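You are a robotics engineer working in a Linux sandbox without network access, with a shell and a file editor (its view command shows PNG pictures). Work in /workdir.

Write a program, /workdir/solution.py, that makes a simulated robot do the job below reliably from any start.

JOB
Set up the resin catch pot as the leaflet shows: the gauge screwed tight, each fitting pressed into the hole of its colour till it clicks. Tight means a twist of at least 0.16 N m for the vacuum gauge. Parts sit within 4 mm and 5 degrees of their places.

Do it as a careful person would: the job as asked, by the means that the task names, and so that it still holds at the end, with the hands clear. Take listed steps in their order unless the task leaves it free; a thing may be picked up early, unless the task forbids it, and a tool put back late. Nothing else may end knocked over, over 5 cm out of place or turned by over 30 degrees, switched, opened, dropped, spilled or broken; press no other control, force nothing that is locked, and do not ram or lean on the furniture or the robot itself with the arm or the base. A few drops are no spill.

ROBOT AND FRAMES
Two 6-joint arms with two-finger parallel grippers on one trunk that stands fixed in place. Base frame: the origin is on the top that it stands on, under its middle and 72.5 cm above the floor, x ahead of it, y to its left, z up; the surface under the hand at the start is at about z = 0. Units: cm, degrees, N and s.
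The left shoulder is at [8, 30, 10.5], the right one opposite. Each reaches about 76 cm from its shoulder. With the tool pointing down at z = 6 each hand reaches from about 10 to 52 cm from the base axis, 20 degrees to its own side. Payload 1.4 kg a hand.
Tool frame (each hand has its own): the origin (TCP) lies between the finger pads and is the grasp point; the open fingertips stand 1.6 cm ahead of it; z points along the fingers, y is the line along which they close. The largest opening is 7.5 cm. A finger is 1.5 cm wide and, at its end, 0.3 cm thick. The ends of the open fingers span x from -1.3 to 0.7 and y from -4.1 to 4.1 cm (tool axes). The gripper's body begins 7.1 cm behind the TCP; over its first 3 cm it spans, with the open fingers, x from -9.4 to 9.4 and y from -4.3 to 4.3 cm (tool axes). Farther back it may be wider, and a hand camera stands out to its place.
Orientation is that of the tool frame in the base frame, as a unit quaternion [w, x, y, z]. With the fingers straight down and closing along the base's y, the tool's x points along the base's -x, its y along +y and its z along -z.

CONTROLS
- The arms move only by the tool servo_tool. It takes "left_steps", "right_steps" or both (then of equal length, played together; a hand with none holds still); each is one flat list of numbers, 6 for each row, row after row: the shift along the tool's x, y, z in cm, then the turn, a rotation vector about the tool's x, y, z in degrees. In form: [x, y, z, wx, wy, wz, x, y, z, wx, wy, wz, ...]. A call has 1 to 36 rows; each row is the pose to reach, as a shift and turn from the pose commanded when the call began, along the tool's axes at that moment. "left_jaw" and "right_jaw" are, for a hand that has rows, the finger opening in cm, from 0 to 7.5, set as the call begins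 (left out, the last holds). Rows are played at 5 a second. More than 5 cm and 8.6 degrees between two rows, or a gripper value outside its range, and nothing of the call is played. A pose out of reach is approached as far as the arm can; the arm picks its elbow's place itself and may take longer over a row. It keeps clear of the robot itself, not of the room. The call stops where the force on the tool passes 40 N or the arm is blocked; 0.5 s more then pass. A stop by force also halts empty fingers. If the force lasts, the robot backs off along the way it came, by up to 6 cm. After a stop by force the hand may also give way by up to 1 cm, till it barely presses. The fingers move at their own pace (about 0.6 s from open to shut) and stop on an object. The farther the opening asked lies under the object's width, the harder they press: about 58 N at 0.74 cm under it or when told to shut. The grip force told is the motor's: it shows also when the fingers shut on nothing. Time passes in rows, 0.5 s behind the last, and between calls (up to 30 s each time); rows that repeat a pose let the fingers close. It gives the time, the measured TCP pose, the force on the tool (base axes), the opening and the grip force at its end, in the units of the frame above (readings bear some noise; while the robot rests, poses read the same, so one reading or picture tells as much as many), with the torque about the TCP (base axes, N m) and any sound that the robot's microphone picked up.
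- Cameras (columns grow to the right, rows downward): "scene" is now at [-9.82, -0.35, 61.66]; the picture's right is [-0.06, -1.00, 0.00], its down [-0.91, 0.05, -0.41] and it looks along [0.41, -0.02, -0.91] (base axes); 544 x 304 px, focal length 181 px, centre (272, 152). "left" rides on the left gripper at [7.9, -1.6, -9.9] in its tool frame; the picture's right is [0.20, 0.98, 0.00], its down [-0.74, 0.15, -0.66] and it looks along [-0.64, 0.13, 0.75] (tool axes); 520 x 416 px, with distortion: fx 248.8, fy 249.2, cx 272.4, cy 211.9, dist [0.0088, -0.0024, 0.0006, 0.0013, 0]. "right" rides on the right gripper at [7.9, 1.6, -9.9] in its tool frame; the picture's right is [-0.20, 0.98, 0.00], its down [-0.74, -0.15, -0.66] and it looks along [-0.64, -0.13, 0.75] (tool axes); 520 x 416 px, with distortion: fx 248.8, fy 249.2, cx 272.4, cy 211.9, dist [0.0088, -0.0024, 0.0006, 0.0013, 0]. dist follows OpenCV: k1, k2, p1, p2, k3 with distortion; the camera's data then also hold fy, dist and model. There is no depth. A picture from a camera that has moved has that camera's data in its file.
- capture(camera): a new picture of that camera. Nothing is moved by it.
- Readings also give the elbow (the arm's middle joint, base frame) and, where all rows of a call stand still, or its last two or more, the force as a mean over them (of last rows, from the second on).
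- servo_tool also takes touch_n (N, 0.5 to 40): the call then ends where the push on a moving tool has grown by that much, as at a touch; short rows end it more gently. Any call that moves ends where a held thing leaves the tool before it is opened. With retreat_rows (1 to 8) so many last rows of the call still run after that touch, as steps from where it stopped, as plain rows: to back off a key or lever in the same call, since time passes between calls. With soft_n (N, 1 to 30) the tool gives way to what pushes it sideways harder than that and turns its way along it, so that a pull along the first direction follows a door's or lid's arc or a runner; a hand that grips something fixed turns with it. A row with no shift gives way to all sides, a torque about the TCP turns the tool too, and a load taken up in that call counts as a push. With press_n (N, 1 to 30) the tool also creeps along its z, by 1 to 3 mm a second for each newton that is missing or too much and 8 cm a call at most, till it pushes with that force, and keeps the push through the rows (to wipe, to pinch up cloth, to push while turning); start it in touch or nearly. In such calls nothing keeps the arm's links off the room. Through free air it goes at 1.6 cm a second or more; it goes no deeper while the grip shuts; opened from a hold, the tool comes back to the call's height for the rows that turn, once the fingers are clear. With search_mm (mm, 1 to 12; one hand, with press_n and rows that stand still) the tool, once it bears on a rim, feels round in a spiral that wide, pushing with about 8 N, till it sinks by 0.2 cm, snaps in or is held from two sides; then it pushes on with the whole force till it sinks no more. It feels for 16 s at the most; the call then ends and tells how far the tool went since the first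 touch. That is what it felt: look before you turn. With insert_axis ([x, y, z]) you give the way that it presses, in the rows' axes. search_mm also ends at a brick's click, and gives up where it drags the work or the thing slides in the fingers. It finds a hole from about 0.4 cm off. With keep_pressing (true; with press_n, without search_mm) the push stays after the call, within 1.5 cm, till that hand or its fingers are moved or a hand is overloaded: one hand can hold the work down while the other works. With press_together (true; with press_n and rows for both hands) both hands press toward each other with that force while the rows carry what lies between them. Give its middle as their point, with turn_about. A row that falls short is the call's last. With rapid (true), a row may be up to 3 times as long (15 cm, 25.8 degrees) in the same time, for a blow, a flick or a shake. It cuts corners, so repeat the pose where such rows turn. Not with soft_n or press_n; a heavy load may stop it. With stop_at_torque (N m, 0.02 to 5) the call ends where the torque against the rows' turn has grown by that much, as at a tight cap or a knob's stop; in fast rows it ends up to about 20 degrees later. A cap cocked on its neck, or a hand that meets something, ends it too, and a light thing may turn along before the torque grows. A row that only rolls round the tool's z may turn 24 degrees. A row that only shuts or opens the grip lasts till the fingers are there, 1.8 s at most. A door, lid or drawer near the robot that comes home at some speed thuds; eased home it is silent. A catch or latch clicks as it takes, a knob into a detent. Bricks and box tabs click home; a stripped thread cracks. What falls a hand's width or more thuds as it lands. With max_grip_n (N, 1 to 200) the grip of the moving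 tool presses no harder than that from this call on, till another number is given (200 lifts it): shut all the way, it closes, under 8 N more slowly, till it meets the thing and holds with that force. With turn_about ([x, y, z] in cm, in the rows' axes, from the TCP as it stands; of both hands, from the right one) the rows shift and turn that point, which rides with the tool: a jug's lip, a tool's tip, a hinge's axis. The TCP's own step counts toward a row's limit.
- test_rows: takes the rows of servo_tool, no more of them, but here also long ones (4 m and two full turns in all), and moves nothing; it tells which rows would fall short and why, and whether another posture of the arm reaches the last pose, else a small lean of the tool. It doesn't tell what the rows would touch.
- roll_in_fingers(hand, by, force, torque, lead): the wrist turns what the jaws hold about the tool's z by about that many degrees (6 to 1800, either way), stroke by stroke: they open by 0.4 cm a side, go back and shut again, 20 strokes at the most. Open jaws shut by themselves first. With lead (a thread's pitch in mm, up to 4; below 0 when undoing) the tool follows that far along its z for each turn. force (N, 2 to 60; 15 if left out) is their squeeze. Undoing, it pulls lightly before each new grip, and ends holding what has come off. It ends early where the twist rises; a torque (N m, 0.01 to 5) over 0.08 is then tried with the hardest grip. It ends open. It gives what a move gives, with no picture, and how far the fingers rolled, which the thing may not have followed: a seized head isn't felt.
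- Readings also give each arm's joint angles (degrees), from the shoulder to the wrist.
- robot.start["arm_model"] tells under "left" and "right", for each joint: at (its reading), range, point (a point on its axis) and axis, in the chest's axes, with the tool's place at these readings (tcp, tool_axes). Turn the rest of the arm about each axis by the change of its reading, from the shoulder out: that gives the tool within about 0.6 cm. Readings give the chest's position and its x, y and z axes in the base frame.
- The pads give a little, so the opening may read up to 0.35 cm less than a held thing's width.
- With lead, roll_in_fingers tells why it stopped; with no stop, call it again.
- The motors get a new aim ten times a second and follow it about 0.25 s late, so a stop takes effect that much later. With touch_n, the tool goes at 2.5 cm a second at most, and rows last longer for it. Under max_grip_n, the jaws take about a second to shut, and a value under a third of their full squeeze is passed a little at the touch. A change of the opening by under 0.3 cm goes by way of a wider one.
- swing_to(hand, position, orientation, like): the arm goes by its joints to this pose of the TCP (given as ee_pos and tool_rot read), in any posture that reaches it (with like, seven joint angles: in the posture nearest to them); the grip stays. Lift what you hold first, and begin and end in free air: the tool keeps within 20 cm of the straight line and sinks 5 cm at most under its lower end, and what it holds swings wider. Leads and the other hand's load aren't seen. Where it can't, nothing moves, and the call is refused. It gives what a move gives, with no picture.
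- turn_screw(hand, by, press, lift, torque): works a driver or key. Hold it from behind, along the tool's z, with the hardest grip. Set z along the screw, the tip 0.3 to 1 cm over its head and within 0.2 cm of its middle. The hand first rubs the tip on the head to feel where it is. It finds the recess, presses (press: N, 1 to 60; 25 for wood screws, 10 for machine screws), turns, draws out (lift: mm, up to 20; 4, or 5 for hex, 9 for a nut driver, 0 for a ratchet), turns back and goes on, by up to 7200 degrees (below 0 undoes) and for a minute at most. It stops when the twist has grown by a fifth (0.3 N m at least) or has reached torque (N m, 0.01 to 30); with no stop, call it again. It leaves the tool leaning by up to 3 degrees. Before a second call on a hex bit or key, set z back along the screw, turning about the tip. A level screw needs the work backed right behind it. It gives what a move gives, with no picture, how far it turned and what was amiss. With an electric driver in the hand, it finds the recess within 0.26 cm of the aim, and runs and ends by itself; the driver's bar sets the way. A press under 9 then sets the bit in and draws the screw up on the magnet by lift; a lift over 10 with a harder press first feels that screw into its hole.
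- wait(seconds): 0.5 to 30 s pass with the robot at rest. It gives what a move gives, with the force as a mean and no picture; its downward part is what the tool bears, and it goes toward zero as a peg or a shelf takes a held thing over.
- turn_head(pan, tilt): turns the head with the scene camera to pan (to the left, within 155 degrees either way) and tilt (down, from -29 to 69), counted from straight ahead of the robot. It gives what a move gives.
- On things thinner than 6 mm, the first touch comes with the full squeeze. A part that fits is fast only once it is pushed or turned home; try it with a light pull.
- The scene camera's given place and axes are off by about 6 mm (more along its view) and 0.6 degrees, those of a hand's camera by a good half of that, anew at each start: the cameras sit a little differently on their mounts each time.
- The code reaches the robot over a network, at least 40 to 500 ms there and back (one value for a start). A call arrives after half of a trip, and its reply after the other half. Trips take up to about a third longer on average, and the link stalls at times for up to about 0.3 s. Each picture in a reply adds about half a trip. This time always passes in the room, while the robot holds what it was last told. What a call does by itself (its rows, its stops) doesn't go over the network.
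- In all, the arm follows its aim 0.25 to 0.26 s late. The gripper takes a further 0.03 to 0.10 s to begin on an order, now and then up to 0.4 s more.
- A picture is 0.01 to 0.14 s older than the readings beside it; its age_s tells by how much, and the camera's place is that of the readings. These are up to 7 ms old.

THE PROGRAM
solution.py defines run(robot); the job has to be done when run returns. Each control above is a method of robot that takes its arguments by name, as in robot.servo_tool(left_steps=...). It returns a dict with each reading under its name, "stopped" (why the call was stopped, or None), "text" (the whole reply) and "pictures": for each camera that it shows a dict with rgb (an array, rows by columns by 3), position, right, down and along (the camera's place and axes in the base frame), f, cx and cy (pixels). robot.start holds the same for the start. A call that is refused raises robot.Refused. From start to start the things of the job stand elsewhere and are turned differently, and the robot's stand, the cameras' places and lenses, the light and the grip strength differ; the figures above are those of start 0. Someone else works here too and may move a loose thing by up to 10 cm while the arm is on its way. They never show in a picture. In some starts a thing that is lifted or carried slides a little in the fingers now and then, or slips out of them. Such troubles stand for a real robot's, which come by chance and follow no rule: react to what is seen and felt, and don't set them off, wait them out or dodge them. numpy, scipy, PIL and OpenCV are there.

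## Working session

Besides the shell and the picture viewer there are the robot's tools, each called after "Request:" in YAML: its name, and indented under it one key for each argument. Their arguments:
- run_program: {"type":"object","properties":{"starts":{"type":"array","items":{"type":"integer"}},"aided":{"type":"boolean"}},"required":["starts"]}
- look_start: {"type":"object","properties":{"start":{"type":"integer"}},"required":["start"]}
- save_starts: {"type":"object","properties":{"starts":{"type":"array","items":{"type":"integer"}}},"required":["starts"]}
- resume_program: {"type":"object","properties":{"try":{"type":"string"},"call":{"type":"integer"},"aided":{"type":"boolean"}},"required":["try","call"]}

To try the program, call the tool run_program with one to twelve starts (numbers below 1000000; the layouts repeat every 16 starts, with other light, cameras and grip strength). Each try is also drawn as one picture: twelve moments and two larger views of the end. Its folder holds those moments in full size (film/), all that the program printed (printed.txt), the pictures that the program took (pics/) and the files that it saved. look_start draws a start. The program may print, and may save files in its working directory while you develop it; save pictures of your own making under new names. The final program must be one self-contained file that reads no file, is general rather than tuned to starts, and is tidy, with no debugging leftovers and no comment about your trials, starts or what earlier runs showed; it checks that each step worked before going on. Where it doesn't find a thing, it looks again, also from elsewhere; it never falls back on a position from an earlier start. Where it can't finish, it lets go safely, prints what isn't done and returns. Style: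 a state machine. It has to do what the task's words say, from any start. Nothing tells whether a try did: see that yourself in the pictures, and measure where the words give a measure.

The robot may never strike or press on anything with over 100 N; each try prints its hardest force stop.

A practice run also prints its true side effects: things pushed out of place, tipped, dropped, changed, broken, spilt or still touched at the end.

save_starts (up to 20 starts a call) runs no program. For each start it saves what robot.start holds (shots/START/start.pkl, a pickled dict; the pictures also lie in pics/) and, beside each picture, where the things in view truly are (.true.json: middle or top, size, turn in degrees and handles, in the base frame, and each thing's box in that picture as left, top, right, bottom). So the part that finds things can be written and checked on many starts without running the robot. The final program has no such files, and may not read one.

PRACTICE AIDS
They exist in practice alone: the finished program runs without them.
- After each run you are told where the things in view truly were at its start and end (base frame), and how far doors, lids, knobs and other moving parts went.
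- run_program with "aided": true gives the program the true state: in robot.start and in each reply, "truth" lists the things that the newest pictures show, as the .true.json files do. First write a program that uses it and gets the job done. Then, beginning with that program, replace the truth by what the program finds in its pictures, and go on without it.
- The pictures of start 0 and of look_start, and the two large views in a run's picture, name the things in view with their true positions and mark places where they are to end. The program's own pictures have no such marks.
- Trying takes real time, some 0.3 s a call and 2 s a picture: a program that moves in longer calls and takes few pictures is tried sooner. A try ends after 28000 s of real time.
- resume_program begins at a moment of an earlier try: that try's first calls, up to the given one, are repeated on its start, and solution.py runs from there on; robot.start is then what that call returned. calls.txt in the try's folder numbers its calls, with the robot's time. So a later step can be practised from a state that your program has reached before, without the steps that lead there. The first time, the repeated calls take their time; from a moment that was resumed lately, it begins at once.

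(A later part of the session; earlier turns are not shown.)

```bash
cd /workdir && cat src/30_view.py | sed -n 1,130p; cat src/40_shapes.py
```

```text
# ---------------------------------------------------------------- pictures and self-calibration

AREA = ((1.0, 77.0), (-54.0, 48.0))      # where on the table things are looked for: x and y


def told_pose(picture):
    axes = np.column_stack([picture["right"], picture["down"], picture["along"]])
    return Pose(np.array(picture["position"], float), Rotation.from_matrix(axes).as_matrix())


class View:
    """A picture with its camera's pose."""

    def __init__(self, picture, bench, arm=None):
        self.bench = bench
        self.rgb = np.ascontiguousarray(picture["rgb"], np.uint8)
        self.size = np.array(self.rgb.shape[1::-1])
        self.focal = np.array([picture["f"], picture.get("fy", picture["f"])])
        self.centre = np.array([picture["cx"], picture["cy"]]) - 0.5
        self.dist = np.array(picture.get("dist", np.zeros(5)), float)
        self.pose = told_pose(picture)
        self.side = arm.side if arm else None
        if arm:
            self.q, self.drive, self.width = arm.q, arm.drive, arm.width
            self.place(arm)
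        else:
            self.limbs = np.vstack([arm.limbs(arm.q) for arm in bench.arms])

    def place(self, arm):
        self.tool, mount = arm.errors.tool(self.q, self.drive), arm.mount
        self.pose = Pose(self.tool.at(mount.p), self.tool.R @ mount.R)

    def bent(self, flat):
        """What the lens adds to ideal image coordinates."""
        k1, k2, p1, p2, k3 = self.dist
        x, y = flat[..., 0], flat[..., 1]
        r2 = np.minimum(x * x + y * y, 3.0)
        radial = r2 * (k1 + r2 * (k2 + r2 * k3))
        return np.stack([x * radial + 2 * p1 * x * y + p2 * (r2 + 2 * x * x),
                         y * radial + 2 * p2 * x * y + p1 * (r2 + 2 * y * y)], -1)

    def project(self, points):
        local = self.pose.local(points)
        flat = np.clip(local[..., :2] / np.maximum(local[..., 2:], 1e-3), -8, 8)
        return (flat + self.bent(flat)) * self.focal + self.centre

    def flat(self, pixels):
        seen = (np.asarray(pixels, float) - self.centre) / self.focal
        return seen - self.bent(seen - self.bent(seen))

    def rays(self, pixels):
        flat = self.flat(pixels)
        return unit(np.concatenate([flat, np.ones_like(flat[..., :1])], -1)) @ self.pose.R.T

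    def on_level(self, pixels, height):
        """Where the rays of these pixels meet a horizontal plane."""
        rays = self.rays(pixels)
        return self.pose.p + rays * (height - self.pose.p[2]) / np.minimum(rays[..., 2:], -1e-3)

    def scale(self, point):
        """Pixels to the centimetre at a point."""
        return self.focal[0] / norm(point - self.pose.p, axis=-1)

    @cached_property
    def tints(self):
        return tint_masks(self.rgb * self.bench.balance[self.side])

    @cached_property
    def cues(self):
        return colour_cues(self.rgb)

    def hides(self, points, name):
        """Which points of a thing lie behind the camera's own gripper or behind something else."""
        far = norm(points - self.pose.p, axis=1, keepdims=True)
        rays = ((points - self.pose.p) / far)[:, None]
        before = points[:, None] - rays * np.minimum(np.arange(0.2, 15, 0.3), far)[..., None]
        see_through = [name, LID] if name == SEAL else [name]
        hidden = ((self.bench.from_things(before, see_through, 0.5) < 0.05) | (self.bench.from_fixtures(before) < -0.3)).any(1)
        if self.side:
            steps = np.arange(6.5, 20, 0.3)
            inside = in_gripper(self.tool.local(self.pose.p + rays * steps[:, None]), self.width, 0.12)
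            hidden |= (inside & (steps < far + 0.3)).any(1)
        else:
            hidden |= (norm(np.cross(rays, self.limbs - self.pose.p), axis=-1) < 7).any(1)
        return hidden

    def frames(self, pixels, margin=2):
        return ((pixels >= margin) & (pixels <= self.size - 1 - margin)).all(-1)


def table_grid(step, height=0.0):
    """Points of the work area at a height, rows along x and columns along y."""
    x, y = np.meshgrid(np.arange(*AREA[0], step), np.arange(*AREA[1], step), indexing="ij")
    return np.stack([x, y, np.full_like(x, height)], -1)


def sample(image, pixels):
    """Values of an image at a two-dimensional array of pixels."""
    return cv2.remap(image, pixels.astype(np.float32), None, cv2.INTER_LINEAR, borderMode=cv2.BORDER_REPLICATE)


def features(view, table):
    """SIFT features off the dark gripper, as ideal image coordinates and descriptors.

    The faint pattern of the table is searched in a bird's-eye view, where it looks alike from all sides.
    """
    grey = cv2.cvtColor(view.rgb, cv2.COLOR_RGB2GRAY)
    dark = cv2.morphologyEx((grey < 0.45 * np.median(grey)).astype(np.uint8), cv2.MORPH_OPEN, np.ones((7, 7)))
    mask = 1 - cv2.dilate(dark, np.ones((13, 13)))
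    if table:
        grid = table_grid(0.16)
        source = view.project(grid)
        mask = sample(mask, source) * view.frames(source, 8) * (norm(grid - view.pose.p, axis=-1) < 2.6 * view.pose.p[2])
        shade = np.log(sample(cv2.GaussianBlur(grey.astype(np.float32), (0, 0), 0.7), source) + 10)
        grey = (128 + 127 * np.tanh(8 * (shade - cv2.GaussianBlur(shade, (0, 0), 10)))).astype(np.uint8)
    sift = cv2.SIFT_create(1500, contrastThreshold=0.008, enable_precise_upscale=True)
    points = sift.detect(grey, mask)
    if table:
        points = list({point.pt: cv2.KeyPoint(*point.pt, point.size, 0) for point in points}.values())
    points, words = sift.compute(grey, points)
    if len(points) < 2:
        return np.zeros((2, 2)), np.zeros((2, 128), np.float32)
    pixels = np.array([point.pt for point in points])
    return view.flat(sample(source, pixels[None])[0] if table else pixels), np.sqrt(words / (words.sum(1, keepdims=True) + 1))


def matches(flat_a, words_a, flat_b, words_b, table):
    """Index pairs of features that two pictures share."""
    likeness = words_a @ words_b.T
    a, b = np.arange(len(words_a)), likeness.argmax(1)
# ---------------------------------------------------------------- the things and how they look

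RED, BLUE, YELLOW, DARK, ANY = range(5)      # colour cues; ANY stands for an edge of any kind


def colour_cues(rgb):
    """Pictures that rise by about one where a thing of that kind stands before the bench, then log and plain colours."""
    rgb = cv2.GaussianBlur(rgb.astype(np.float32), (0, 0), 0.7)
    red, green, blue = np.moveaxis(rgb, -1, 0)
    mean = rgb.mean(-1) + 12
    return [(red - np.maximum(green, blue)) / mean, (blue - (red + green) / 2) / mean * 1.5,
            (np.minimum(red, green) - blue) / mean, -blue / np.percentile(blue, 70),
            2 * np.log(rgb + 20), rgb]


FINGER_Z = np.array([-6.7, -5.0, -4.0, -3.0, -1.0, 0.0, 1.0, 1.6])
FINGER_BACK = np.array([-9.4, -9.4, -6.7, -5.0, -2.9, -1.8, -0.8, -0.2])
FINGER_THICK = np.array([2.4, 2.2, 1.85, 1.5, 0.95, 0.55, 0.35, 0.25])
FINGER_FRONT = 0.7


def in_gripper(points, width, margin):
    """Which points of the tool frame lie within a margin of the fingers or their rails."""
    x, y, z = points[..., 0], np.abs(points[..., 1]) - width / 2, points[..., 2]
    finger = ((z < FINGER_Z[-1] + margin) & (x > np.interp(z, FINGER_Z, FINGER_BACK) - 1.4 * margin)
              & (y > -margin) & (y < np.interp(z, FINGER_Z, FINGER_THICK) + margin))
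    rails = (z < -5.4 + margin) & (y < max(2.4, 4.5 - width / 2) + margin)
    return (finger | rails) & (x < FINGER_FRONT + margin) & (x > FINGER_BACK[0] - margin) & (z > -12)


class Shape:
    """A round thing: its profile of (radius, height) corners and the edges by which it is seen.

    core is the height of its bulk; outline names the cue of its silhouette; a circle is
    (radius, centre, cue, sign), the sign being positive where the cue is higher inside the circle.
    """
    CELL = 0.025

    def __init__(self, profile, core, outline, circles=()):
        self.profile, self.core, self.outline, self.circles = np.array(profile, float), core * UP, outline, circles
        self.radius, self.height = self.profile.max(0)
        self.middle = self.height / 2 * UP
        self.hull = np.vstack([radius * spokes(radius)[::5] + height * UP for radius, height in self.profile])
        corners = np.where(self.profile[:, :1] > 0, self.profile, self.profile - [1, 0]) + [0, 1]
        solid = np.zeros((int((self.height + 2) / self.CELL), int((self.radius + 1) / self.CELL)), np.uint8)
        cv2.fillPoly(solid, [np.round(corners / self.CELL).astype(np.int32)], 1)
        self.field = (ndimage.distance_transform_edt(1 - solid) - ndimage.distance_transform_edt(solid)) * self.CELL

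    def distance(self, local):
        """Signed distance of points of its own frame from its surface."""
        place = np.stack([local[..., 2] + 1, norm(local[..., :2], axis=-1)], -1) / self.CELL
        inside = np.clip(place, 0, np.array(self.field.shape) - 1)
        cell = np.round(inside).astype(int)
        return self.field[cell[..., 0], cell[..., 1]] + norm(place - inside, axis=-1) * self.CELL

    def rest(self, spot, tilt=0.0, yaw=0.0):
        """Its pose when it rests with its core over a spot, its axis leaning by tilt toward the heading yaw."""
        axes = rot_z(yaw) @ rot_y(tilt)
        return Pose(spot - axes @ self.core * [1, 1, 0] - (self.profile @ axes[2, ::2]).min() * UP, axes)

    def blocks(self, points, rays):
        """Which rays, from points of its own frame, run into it."""
        reach = np.hypot(2 * self.radius, self.height)
        steps = np.r_[0.1, 0.2, np.arange(0.35, reach, max(0.15, reach / 60))]
        return (self.distance(points[:, None] + rays[:, None] * steps[:, None]) < -0.055).any(1)

    def silhouette(self, eye):
        """Points, tangents and outward normals of its outline, seen from a place in its own frame."""
        sides = np.roll(self.profile, -1, 0) - self.profile
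        normals = unit(sides[:, ::-1] * [1, -1])
        found = []
        for corner, side, normal, before in zip(self.profile, sides, normals, np.roll(normals, 1, 0)):
            if corner[0] > 0:
                out, bisector = spokes(corner[0]), unit(normal + before)
                found.append((corner[0] * out + corner[1] * UP, np.cross(UP, out), bisector[0] * out + bisector[1] * UP))
            cosine = (normal @ corner - normal[1] * eye[2]) / (normal[0] * norm(eye[:2]) + 1e-9)
            if normal[0] > 0.5 and abs(cosine) < 1:
                count = int(norm(side) / (0.16 * np.sqrt(self.radius))) + 1
                along = corner + np.outer((np.arange(count) + 0.5) / count, side)
                for out in level(heading(eye) + np.degrees(np.arccos(cosine)) * np.array([-1, 1])):
                    plane = np.array([out, UP])
                    found.append((along @ plane, np.tile(unit(side) @ plane, (count, 1)), np.tile(normal @ plane, (count, 1))))
        points, tangents, outward = (np.vstack(part) for part in zip(*found))
        rays = unit(eye - points)
        edge = ~self.blocks(points, rays) & ~self.blocks(points, -rays)
        return points[edge], tangents[edge], outward[edge]

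    def edges(self, view, pose):
        """What a view should show of it: points (own frame), picture directions in which the cue falls, cues."""
        eye = pose.local(view.pose.p)
        points, tangents, outward = self.silhouette(eye)
        found = [(points, tangents, outward, np.full(len(points), self.outline))]
        for radius, centre, cue, sign in self.circles:
            out = spokes(radius)
            out = out[~self.blocks(centre + radius * out, unit(eye - centre - radius * out))]
            found.append((centre + radius * out, np.cross(UP, out), sign * out, np.full(len(out), cue)))
        points, tangents, outward, cues = (np.concatenate(part) for part in zip(*found))
        world = pose.p + points @ pose.R.T
        pixels = view.project(world)
        normals = unit(view.project(world + 0.02 * tangents @ pose.R.T) - pixels)[:, ::-1] * [1, -1]
        normals *= np.sign((normals * (view.project(world + 0.02 * outward @ pose.R.T) - pixels)).sum(1, keepdims=True))
        seen = view.frames(pixels, 3) & ~view.hides(world, NAMES[self])
        return points[seen], normals[seen], cues[seen]


def spokes(radius):
    return level(np.linspace(0, 360, int(40 * np.sqrt(radius)), endpoint=False))


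POT, CUP, SEAL, LID = "catch pot", "liner cup", "rim seal", "pot lid"
GAUGE, VALVE, RED_TAIL, BLUE_TAIL = "vacuum gauge", "bleed valve", "red hose tail", "blue hose tail"
POT_FLOOR, POT_RIM = 0.75, 8.45
LID_FACE, BOSS_TOP = 1.75, 3.25
HOLES = {VALVE: 4.8 * level(0.0), RED_TAIL: 4.8 * level(100.0), BLUE_TAIL: 4.8 * level(-100.0)}
HOLE_CUES = {VALVE: YELLOW, RED_TAIL: RED, BLUE_TAIL: BLUE}
TAIL_PROFILE = [(0, 0), (0.4, 0), (0.47, 0.1), (0.47, 1.1), (1.0, 1.1), (1.0, 2.38), (0.53, 2.42), (0.53, 3.85), (0.42, 4.5), (0, 4.5)]
SHAPES = {
    POT: Shape([(0, 0), (7.47, 0), (7.47, POT_FLOOR), (6.48, POT_FLOOR), (6.48, POT_RIM), (6.2, POT_RIM), (6.2, POT_FLOOR),
                (2.85, POT_FLOOR), (2.85, 1.8), (2.48, 1.8), (2.48, POT_FLOOR), (0, POT_FLOOR)], 0.0, ANY,
               [(6.2, POT_RIM * UP, ANY, 1), (6.5, POT_RIM * UP, ANY, 1), (2.48, 1.8 * UP, ANY, 1),
                (2.48, POT_FLOOR * UP, ANY, 1), (6.2, POT_FLOOR * UP, ANY, 1)]),
    CUP: Shape([(0, 0), (2.2, 0), (2.78, 6.38), (2.87, 6.38), (2.87, 6.57), (2.74, 6.65), (0, 6.65)], 3.8, ANY,
               [(2.74, 6.65 * UP, ANY, 1)]),
    SEAL: Shape([(6.7, 0), (7.12, 0), (7.12, 1.35), (5.98, 1.35), (5.98, 0.8), (6.7, 0.8)], 0.0, RED),
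    LID: Shape([(0, 0), (5.7, 0), (5.7, 0.7), (7.37, 0.7), (7.37, LID_FACE), (1.3, LID_FACE), (1.3, BOSS_TOP), (0, BOSS_TOP)], 0.0, ANY,
               [(radius, HOLES[name] + LID_FACE * UP, cue, sign)
                for name, cue in HOLE_CUES.items() for radius, sign in ((1.45, 1), (0.78, -1))]
               + [(1.3, BOSS_TOP * UP, DARK, 1), (1.3, LID_FACE * UP, DARK, 1), (0.62, BOSS_TOP * UP, ANY, 1)]),
    GAUGE: Shape([(0, 0), (0.5, 0), (0.6, 0.1), (0.6, 1.3), (0.87, 1.3), (0.87, 2.87), (2.19, 2.87), (2.19, 4.72), (1.95, 4.8), (0, 4.8)],
                 3.8, DARK, [(1.95, 4.8 * UP, DARK, -1)]),
    VALVE: Shape([(0, 0), (0.4, 0), (0.48, 0.1), (0.48, 1.0), (0.77, 1.0), (0.77, 2.15), (1.11, 2.15), (1.11, 3.5), (0, 3.5)],
                 2.5, YELLOW),
    RED_TAIL: Shape(TAIL_PROFILE, 1.7, RED),
    BLUE_TAIL: Shape(TAIL_PROFILE, 1.7, BLUE),
}
SEATS = {CUP: (POT, 0.85 * UP), SEAL: (POT, 7.63 * UP), LID: (SEAL, 0.75 * UP), GAUGE: (LID, 2.65 * UP),
         **{name: (LID, hole + 0.6 * UP) for name, hole in HOLES.items()}}      # what each part sits on, and where
NAMES = {shape: name for name, shape in SHAPES.items()}


# ---------------------------------------------------------------- fitting a thing's pose to pictures

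def best_peaks(strength, offsets, worth):
    """For each row the place and height of the peak that is worth most."""
    before, middle, after = strength[:, :-2], strength[:, 1:-1], strength[:, 2:]
    peaks = middle * (middle >= before) * (middle > after)
    best = np.arange(len(peaks)), worth(peaks).argmax(1)
    fine = 0.25 * (after - before)[best] / np.maximum((2 * middle - before - after)[best], 1e-6)
    return offsets[best[1]] + np.clip(fine, -0.25, 0.25), peaks[best]


def nearest_edges(view, pixels, normals, cues, reach):
    """For each pixel the offset, along its normal, of the best edge within reach, and that edge's strength.

    Colour bleeds in the pictures, so an edge is found by its cue but placed by the plain values.
    """
    steps = np.arange(-reach - 1, reach + 1.1, 0.5)
    line, offsets = pixels[:, None] + normals[:, None] * steps[:, None], steps[2:-2]
    strength = np.zeros((len(pixels), len(steps) - 2))
    for cue in np.unique(cues):
        values = sample(view.cues[cue], line[cues == cue])
        fall = values[:, :-2] - values[:, 2:]
        strength[cues == cue] = norm(fall, axis=2) if cue == ANY else np.maximum(fall, 0)
    rough, found = best_peaks(strength, offsets, lambda peaks: peaks / (peaks + 0.25) * np.exp(-0.6 * (offsets / reach) ** 2))
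    values = sample(view.cues[-1], line)
    sharp, contrast = best_peaks(norm(values[:, :-2] - values[:, 2:], axis=2), offsets,
                                 lambda peaks: peaks * (np.abs(offsets - rough[:, None]) < 1.5))
    return np.where(contrast > 5, sharp, rough), found


def firmness(shift, turn, axes=np.eye(3)):
    """The weight of a prior pose that is good to these spreads (cm, degrees) along some axes."""
    matrix = np.zeros((6, 6))
    matrix[:3, :3] = axes @ np.diag(np.broadcast_to(shift, 3) ** -2.0) @ axes.T
    matrix[3:, 3:] = axes @ np.diag(np.broadcast_to(turn, 3) ** -2.0) @ axes.T
    return matrix


ON_ITS_AXIS = firmness((0.03, 0.03, 0.5), (0.3, 0.3, 0.01))


def resting(name, pose, shift):
    """The weight of a prior pose for a thing that can only slide and turn on its support."""
    can_turn = name == LID or abs(pose.R[2, 2]) < 0.9
    return firmness((shift, shift, 0.06), (0.1, 0.1, 25 if can_turn else 0.01))


def pinched(tool, pose):
    """The weight of a prior pose for a thing that can only slide down between the fingers and swivel in them."""
    closing, to_pads = np.outer(tool.R[:, 1], tool.R[:, 1]), np.eye(6)
    to_pads[:3, 3:] = -np.radians(skew(tool.at([0, 0, 0.5]) - pose.p))
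    doubt = block_diag(0.02 ** 2 * np.eye(3) + 0.15 ** 2 * np.outer(UP, UP) + 0.05 ** 2 * closing, 0.3 ** 2 * np.eye(3) + 0.6 ** 2 * closing)
    return to_pads.T @ np.linalg.inv(doubt) @ to_pads


def fit_pose(shape, views, prior, weight, reach=0.6, start=None, squash=np.eye(3)):
    """Moves a thing till its edges lie on those of the views; gives the pose and, by view, the share of edges found.

    The first view is the reference: the others may be off by a small shift. Blur may make the
    thing look a little larger or smaller in each. The share is NaN where the thing is not in sight.
    """
    pose, slips, shares = start or prior, np.zeros((len(views), 3)), np.full(len(views), np.nan)
    for stage, part in enumerate((1.0, 1.0, 0.6, 0.4, 0.25, 0.15, 0.0, 0.0)):
        if stage % 3 == 0:
            edges = [shape.edges(view, pose) for view in views]
        size = 6 + 3 * len(views)
        matrix, pull = np.zeros((size, size)), np.zeros(size)
        matrix[:6, :6], pull[:6] = weight, weight @ np.r_[prior.p - pose.p, turn_of(prior.R @ pose.R.T)]
        for index, (view, (points, normals, cues)) in enumerate(zip(views, edges)):
            scale, own = view.scale(pose.at(shape.middle)), slice(6 + 3 * index, 9 + 3 * index)
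            matrix[own, own] = np.diag(np.array(2 * [0.4 + 0.07 * scale if index else 0.01] + [0.6]) ** -2)
            pull[own] = -matrix[own, own] @ slips[index]
            shares[index] = np.nan
            if len(points) < 16:
                continue
            levers = (points - shape.middle) @ pose.R.T @ squash + pose.R @ shape.middle
            pixels = view.project(pose.p + levers)
            by_shift = np.column_stack([(normals * (view.project(pose.p + levers + nudge) - pixels)).sum(1) / 0.01
                                        for nudge in 0.01 * np.eye(3)])
            slope = np.zeros((len(points), size))
            slope[:, :6] = np.hstack([by_shift, np.radians(np.cross(levers, by_shift))])
            outward = pixels - pixels.mean(0)
            slope[:, own] = np.column_stack([normals, (normals * outward).sum(1) / norm(outward, axis=1).mean()])
            span = max(2.0, np.round(reach * part * scale))
            miss, strength = nearest_edges(view, pixels + (slope[:, own] @ slips[index])[:, None] * normals, normals, cues, span)
            trust = min(1.0, scale / 12) * strength / (strength + 0.08) / (1 + (miss / (0.3 * span)) ** 2) / 0.6 ** 2
            matrix += slope.T @ (trust[:, None] * slope)
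            pull += slope.T @ (trust * miss)
            shares[index] = np.mean(np.minimum(strength / 0.07, 1) ** 2 / (1 + (miss / (0.7 + 0.03 * scale)) ** 4))
        step = np.linalg.solve(matrix, pull)
        pose, slips = Pose(pose.p + step[:3], rotation(step[3:6]) @ pose.R), slips + step[6:].reshape(-1, 3)
    return pose, shares
```

```bash
cd /workdir && cat src/50_find.py src/55_bench.py
```

```text
# ---------------------------------------------------------------- finding things

def tint_masks(rgb):
    """For each colour by which a thing is spotted, how well each pixel shows it (0 to 255)."""
    hue, saturation, value = cv2.split(cv2.cvtColor(cv2.GaussianBlur(rgb.astype(np.float32), (0, 0), 0.6), cv2.COLOR_RGB2HSV))
    light = value / np.percentile(value, 60)

    def rising(values, low, high):
        return np.clip((values - low) / (high - low), 0, 1)

    def hued(middle, spread, least):
        return (rising(np.abs(wrapped(hue - middle)), 1.5 * spread, spread) * rising(saturation, 0.6 * least, least)
                * rising(light, 0.15, 0.3))

    shade = np.log(value + 20)
    masks = {"red": hued(4, 11, 0.5), "blue": hued(221, 9, 0.58), "yellow": hued(49, 7, 0.5),
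             "paper": hued(46, 20, 0.11) * rising(saturation, 0.42, 0.33),
             "black": rising(light, 0.6, 0.4),
             "black or white": rising(light, 0.55, 0.4) + rising(light, 1.15, 1.35) * rising(saturation, 0.16, 0.1),
             "edge": rising(np.hypot(cv2.Sobel(shade, -1, 1, 0), cv2.Sobel(shade, -1, 0, 1)), 0.1, 0.5),
             "bare": (np.maximum(hued(205, 30, 0.01), rising(saturation, 0.1, 0.06)) * rising(saturation, 0.5, 0.4)
                      * rising(light, 0.4, 0.55))}
    return {name: (255 * mask).astype(np.uint8) for name, mask in masks.items()}


def ring(tint, radius, height, weight):
    """Marks (tint, offset from the thing's core, weight) spread round a circle."""
    count = int(4 + 4 * radius)
    return [(tint, radius * level(360.0 * index / count) + height * UP, weight / count) for index in range(count)]


MARKS = {
    POT: (ring("edge", 6.3, POT_RIM, 1.0) + ring("edge", 2.5, 1.3, 0.4) + ring("edge", 4.8, POT_RIM, -0.6)
          + ring("edge", 8.2, POT_RIM, -0.4) + ring("red", 6.3, POT_RIM, -1.5)),
    LID: [(tint, HOLES[name] + point, 0.4 * weight) for name, colour in ((VALVE, "yellow"), (RED_TAIL, "red"), (BLUE_TAIL, "blue"))
          for tint, point, weight in ring(colour, 1.05, LID_FACE, 1.0) + ring(colour, 2.4, LID_FACE, -1.5)]
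         + ring("edge", 1.2, 2.5, 0.3) + ring("red", 6.8, LID_FACE, -1.0),
    SEAL: ring("red", 6.55, 1.1, 1.0) + ring("red", 4.5, 1.1, -1.0),
    CUP: ring("paper", 1.7, 0.0, 1.0) + ring("paper", 5.0, 0.0, -0.8),
    GAUGE: (ring("black", 1.8, -0.5, 0.6) + ring("black or white", 1.2, 0.0, 0.8) + ring("bare", 1.5, 0.0, -0.2)
            + ring("black", 4.2, 0.0, -1.2) + ring("black or white", 4.2, 0.0, -0.6)),
    VALVE: ring("yellow", 0.5, 0.0, 1.0) + ring("yellow", 3.0, 0.0, -2.0),
    RED_TAIL: ring("red", 0.5, 0.0, 1.0) + ring("red", 3.3, 0.0, -2.0),
    BLUE_TAIL: ring("blue", 0.5, 0.0, 1.0) + ring("blue", 3.3, 0.0, -2.0),
}
FINE = 0.35         # step of the grid on which things are spotted
REST_TILTS = {POT: [0], LID: [0], SEAL: [0], CUP: [0, 84.3, 180], GAUGE: [0, 60, 90, 180], VALVE: [0, 73, 90, 180],
              RED_TAIL: [0, 90, 180], BLUE_TAIL: [0, 90, 180]}


def mark_scores(name, views, cores):
    """For a grid of places how well the views show a thing's marks with its core there, and its best yaw."""
    plans = {}
    for tint, rise in {(tint, point[2]) for tint, point, _ in MARKS[name]}:
        total, count = 0.0, 1e-3
        for view in views:
            pixels = view.project(cores + rise * UP)
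            framed = view.frames(pixels)
            total, count = total + framed * (sample(view.tints[tint], pixels) / 255), count + framed
        plans[tint, rise] = cv2.GaussianBlur((total / count).astype(np.float32), (0, 0), 0.7)
    yaws = np.arange(0.0, 360, 10 if name == LID else 360)
    scores = np.array([sum(weight * np.roll(plans[tint, point[2]], np.round(-(rot_z(yaw) @ point)[:2] / FINE).astype(int), (0, 1))
                           for tint, point, weight in MARKS[name]) for yaw in yaws])
    return scores.max(0), yaws[scores.argmax(0)]


def guesses(name, views, grid, allowed):
    """Yields, for the likeliest spots of a grid first, the ways in which a thing may rest there."""
    shape = SHAPES[name]
    maps = {tilt: mark_scores(name, views, grid + shape.rest(0 * UP, tilt).at(shape.core)) for tilt in REST_TILTS[name]}
    best = np.max([scores for scores, _ in maps.values()], 0) * allowed
    while best.max() > 0.12:
        near, poses = norm(grid - grid.reshape(-1, 3)[best.argmax()], axis=-1) < 3, []
        for tilt, (scores, yaws) in maps.items():
            peak = scores[near].argmax()
            poses += [shape.rest(grid[near][peak], tilt, yaw)
                      for yaw in (np.arange(0.0, 360, 45) if 0 < tilt < 180 else [yaws[near][peak]])]
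        best[near] = 0
        yield poses


def best_views(name, pose, views, count):
    """The views that show a thing largest and most wholly."""
    shape = SHAPES[name]
    points = pose.at(shape.middle) + shape.radius * np.vstack([level(np.arange(0.0, 360, 45)), 0 * UP])
    worth = [view.scale(points[-1]) * np.mean(view.frames(view.project(points), 6) & ~view.hides(points, name)) ** 2 for view in views]
    return [views[index] for index in np.argsort(worth)[::-1][:count] if worth[index] > 0]


def overall(shares, views, pose):
    """One share for all views, in which the sharper ones count more."""
    weights = np.array([view.scale(pose.p) for view in views]) * ~np.isnan(shares)
    return np.nansum(weights * shares) / (weights.sum() + 1e-6)


def identify(name, starts, views):
    """Tries several resting poses of a thing; gives the best one, fitted, and its share of edges."""
    shape, fits = SHAPES[name], []
    for start in starts:
        pose, shares = fit_pose(shape, views, start, resting(name, start, 2.0), min(shape.radius, 1.5))
        fits.append((pose, overall(shares, views, pose)))
        if fits[0][1] > 0.85 and max(view.scale(pose.p) for view in views) > 7:
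            break
    pose = max(fits, key=lambda fit: fit[1] + 0.04 * (fit[0].R[2, 2] > 0.9))[0]
    pose, shares = fit_pose(shape, views, pose, resting(name, pose, 2.0), 0.4)
    if name != POT and len(views) > 1 and overall(shares, views, pose) < 0.72:
        propped, better = fit_pose(shape, views, pose, firmness(1.0, 15), min(shape.radius, 2.0))
        if overall(better, views, propped) > max(overall(shares, views, pose) + 0.12, 0.7):
            pose, shares = propped, better
    log("identify", name, pose.at(shape.middle), pose.R[:, 2], shares, np.sort([fit[1] for fit in fits])[-3:])  #DBG
    return pose, overall(shares, views, pose)


def label_heading(pot, views):
    """The way that the pot's label faces: it is 70 degrees of wall that are paler than above and below."""
    out, votes, weights = level(np.arange(360.0)), 0.0, 30.0
    wall = pot.p + 6.5 * out + np.r_[2.3, 6.7, np.arange(3.1, 6, 0.1)][:, None, None] * UP
    for view in views:
        pixels = view.project(wall)
        shade = np.log(sample(view.rgb, pixels)[..., 0] + 10.0)
        facing = np.maximum((unit(view.pose.p - wall[15]) * out).sum(1), 0)
        weight = (facing * view.scale(pot.p)) ** 4 * view.frames(pixels).all(0) * ~view.hides(wall[0], POT) * ~view.hides(wall[1], POT)
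        votes += weight * np.clip((np.percentile(shade[2:], 85, 0) - shade[:2].max(0)) / 0.08 - 1, -1, 1)
        weights += weight
    return float(ndimage.uniform_filter1d(votes / weights, 71, mode="wrap").argmax())
# ---------------------------------------------------------------- what stands where

POSTS = [((0.0, 0.0), 5.0, 60.0), ((6.0, 30.0), 7.5, 16.5), ((6.0, -30.0), 7.5, 16.5)]     # mast and arm feet: place, radius, height
MAT_COLOUR = np.array([0.92, 1.0, 1.07])
SEEN, FOUND, SURE = 0.45, 0.6, 0.7        # shares of its edges by which a thing is still there, is found, and is beyond doubt


def leaflet_heights(cloud, grid):
    """The leaflet and the wall behind it as heights over the table, from the points that were seen on them."""
    cloud, heights = cloud[(cloud[:, 2] > 1.5) & (cloud[:, 0] > 35) & (np.abs(cloud[:, 1]) < 42)], np.zeros(grid.shape[:2])
    if len(cloud) < 30:
        return heights
    terms = np.column_stack([np.ones(len(cloud)), cloud[:, 1:]])
    trios = np.random.default_rng(0).integers(len(cloud), size=(300, 3))
    planes = (np.linalg.pinv(terms[trios]) @ cloud[trios, :1])[..., 0]
    agree = (np.abs(planes @ terms.T - cloud[:, 0]) < 0.5) & (planes[:, 2:] > 0.2) & (planes[:, 2:] < 1.2)
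    sheet = agree[agree.sum(1).argmax()]
    if sheet.sum() >= 20:
        foot, slant, lean = np.linalg.lstsq(terms[sheet], cloud[sheet, 0], rcond=None)[0]
        along = np.sort(cloud[sheet, 1])
        ends = np.searchsorted(along, along + 41)
        first = (ends - np.arange(len(along))).argmax()
        right, left = along[first + 1], along[ends[first] - 2]
        border = np.clip(41.3 - (left - right), 1.0, 3.0)
        rise = (grid[..., 0] + 0.4 - foot - slant * grid[..., 1]) / lean
        heights = np.clip(rise, 0, 27.5) * (grid[..., 1] > right - border) * (grid[..., 1] < left + border)
        behind = cloud[~sheet & (cloud[:, 0] > foot + 15), 0]
        if len(behind) >= 10:
            heights[grid[..., 0] > np.median(behind) - 1] = 40
    return heights


class Bench:
    """The poses of the job's things, and a map of all else that stands on the table."""
    CELL = 0.6

    def __init__(self):
        self.arms = []
        self.things, self.placed = {}, []
        self.balance = {}
        self.grid = table_grid(self.CELL)
        self.heights = self.field = self.mat_ends = None

    def from_things(self, points, skip=(), most=6.0):
        """Distance of points from the nearest of the job's things."""
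        gap = np.full(points.shape[:-1], most)
        for name, pose in self.things.items():
            if name not in skip:
                shape = SHAPES[name]
                near = norm(points - pose.at(shape.middle), axis=-1) < most + np.hypot(shape.radius, shape.height / 2)
                gap[near] = np.minimum(gap[near], shape.distance(pose.local(points[near])))
        return gap

    def from_fixtures(self, points):
        """Distance of points from the mapped surroundings and the robot's own posts."""
        cells = np.moveaxis((points - self.grid[0, 0]) / self.CELL, -1, 0)
        gap = ndimage.map_coordinates(self.field, cells, order=1, mode="nearest")
        for place, radius, height in POSTS:
            gap = np.minimum(gap, np.maximum(norm(points[..., :2] - place, axis=-1) - radius, points[..., 2] - height))
        return gap

    def set_heights(self, heights):
        filled = np.arange(0, 34, self.CELL) < heights[..., None]
        outside, within = ndimage.distance_transform_edt(~filled), ndimage.distance_transform_edt(filled)
        self.heights, self.field = heights, np.where(filled, 0.5 - within, outside - 0.5) * self.CELL

    def chart_room(self, views, cloud):
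        """Takes each camera's colour cast from the mat, finds its ends, and maps the tall surroundings."""
        middle = self.grid[(np.abs(self.grid[..., 0] - 28) < 20) & (np.abs(self.grid[..., 1]) < 32)][None]
        for side in {view.side for view in views}:
            colours = [sample(view.rgb, view.project(middle))[view.frames(view.project(middle))] for view in views if view.side == side]
            colours = np.vstack(colours) + 1.0
            self.balance[side] = MAT_COLOUR / np.median(colours / colours[:, 1:2], 0)
        strips = self.grid[0, (self.bare_votes(views, 0.0)[10:80] >= 2).mean(0) > 0.45, 1]
        self.mat_ends = np.r_[strips, -30].min(), np.r_[strips, 30].max()
        unknown = (self.grid[..., 1] < self.mat_ends[0] - 3) | np.isin(self.grid[..., 1], self.grid[0, [0, -1], 1])
        self.set_heights(np.maximum(leaflet_heights(cloud, self.grid), 5.0 * unknown))

    def bare_votes(self, views, height):
        """How many views see the bare mat through each cell of the map at a height."""
        votes = 0
        for view in views:
            pixels = view.project(self.grid + height * UP)
            votes += view.frames(pixels) & (sample(cv2.erode(view.tints["bare"], np.ones((3, 3))), pixels) > 128)
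        return votes

    def chart_clutter(self, views):
        """Maps whatever else hides the bare mat from all sides."""
        solid, heights = np.ones(self.heights.shape, bool), np.zeros(self.heights.shape)
        for height in np.arange(0.0, 9.0):
            solid &= self.from_things(self.grid + height * UP) > 0.7
        for height in np.arange(1, 5) * self.CELL:
            solid = ndimage.binary_opening(solid & (ndimage.median_filter(self.bare_votes(views, height), 3) < 2), np.ones((3, 3)))
            heights[solid] = height + self.CELL / 2
        self.set_heights(np.maximum(self.heights * (self.from_things(self.grid + 2 * UP) > 1.5), heights))

    def screened(self, point, eyes, skip):
        """From which places a point is hidden by things or surroundings."""
        line = point + (eyes - point)[:, None] * np.linspace(0.1, 0.9, 15)[:, None]
        return (np.minimum(self.from_things(line, skip, 1.0), self.from_fixtures(line) + 0.5) < 0.6).any(1)

    def put(self, name, pose):
        """Notes a thing's pose; what sits on it goes along."""
        for part in self.placed:
            if SEATS[part][0] == name:
                self.put(part, pose @ self.things[name].inverse @ self.things[part])
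        self.things[name] = pose

    def home(self, name):
        support, seat = SEATS[name]
        return Pose(self.things[support].at(seat), rot_z(heading(self.things[support].R[:, 0])))

    def sits(self, name):
        miss = self.things[name].p - self.home(name).p
        return norm(miss[:2]) < 0.45 and miss[2] < 0.3 and angle_between(self.things[name].R[:, 2], UP) < 4.5

    def sunk(self, name):
        """How far a thing has to rise to be out of the pot."""
        place = self.things[name].p - self.things[POT].p
        return max(POT_RIM - place[2], 0) if norm(place[:2]) < 6 else 0.0

    def landmark(self, name):
        """What a thing is found by: a covered pot by its cover."""
        return next((part for part in (LID, SEAL) if name == POT and part in self.placed), name)

    def guesses(self, name, views, near=None):
        """Yields the ways in which a loose thing's landmark may rest, at the likeliest of the free spots first."""
        grid, mark = table_grid(FINE), self.landmark(name)
        if mark != name:
            grid[..., 2] = self.things[mark].p[2]
        elif name != POT and POT in self.things:
            top = self.things[LID].p[2] + LID_FACE if LID in self.placed else POT_RIM - 0.3 if name in (SEAL, LID) else POT_FLOOR
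            grid[norm((grid - self.things[POT].p)[..., :2], axis=-1) < 7, 2] = top
        free = ((self.from_things(grid + 1.3 * UP, [name] + self.placed * (name == POT)) > 0.9) & (self.from_fixtures(grid + 2 * UP) > -1.5)
                & (grid[..., 1] > self.mat_ends[0] - 2) & (near is None or norm((grid - near)[..., :2], axis=-1) < 13))
        return guesses(mark, views, grid, free)

    def leads(self, name, views):
        """The likeliest places of a thing."""
        return [starts[0].p for starts in itertools.islice(self.guesses(name, views), 3)]

    def find(self, name, views, near=None):
        """Searches views for a thing, near a place or all over, and notes its pose; tells whether the hand cameras show it."""
        mark, found, best = self.landmark(name), None, FOUND
        for starts in itertools.islice(self.guesses(name, views, near), 5 if near is None else 3):
            close = best_views(mark, starts[0], views, 3)
            if sum(view.side is not None for view in close) >= 2:
                pose, share = identify(mark, starts, close)
                if share > best:
                    found, best = pose, share
                if share > SURE:
                    break
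        if found is None:
            return False
        if mark != name:
            found = found @ self.things[mark].inverse @ self.things[name]
        self.put(name, Pose(found.p, rot_z(label_heading(found, views) + 180)) if name == POT and mark != LID else found)
        own = SHAPES[name].distance(found.local(self.grid + np.arange(1.0, 4)[:, None, None, None] * UP)).min(0) < 0.9
        self.set_heights(self.heights * ~own)
        log("found", name, best, found.p, truly(name, found))  #DBG
        return True

    def moved(self, view):
        """The loose things that a view fails to show at their places."""
        shares = {name: fit_pose(SHAPES[name], [view], pose, resting(name, pose, 0.3), 0.6)[1][0]
                  for name, pose in self.things.items() if name not in self.placed}
        log("moved?", {name[-8:]: round(float(share), 2) for name, share in shares.items()})  #DBG
        return [name for name, share in shares.items() if share < 0.3]
```

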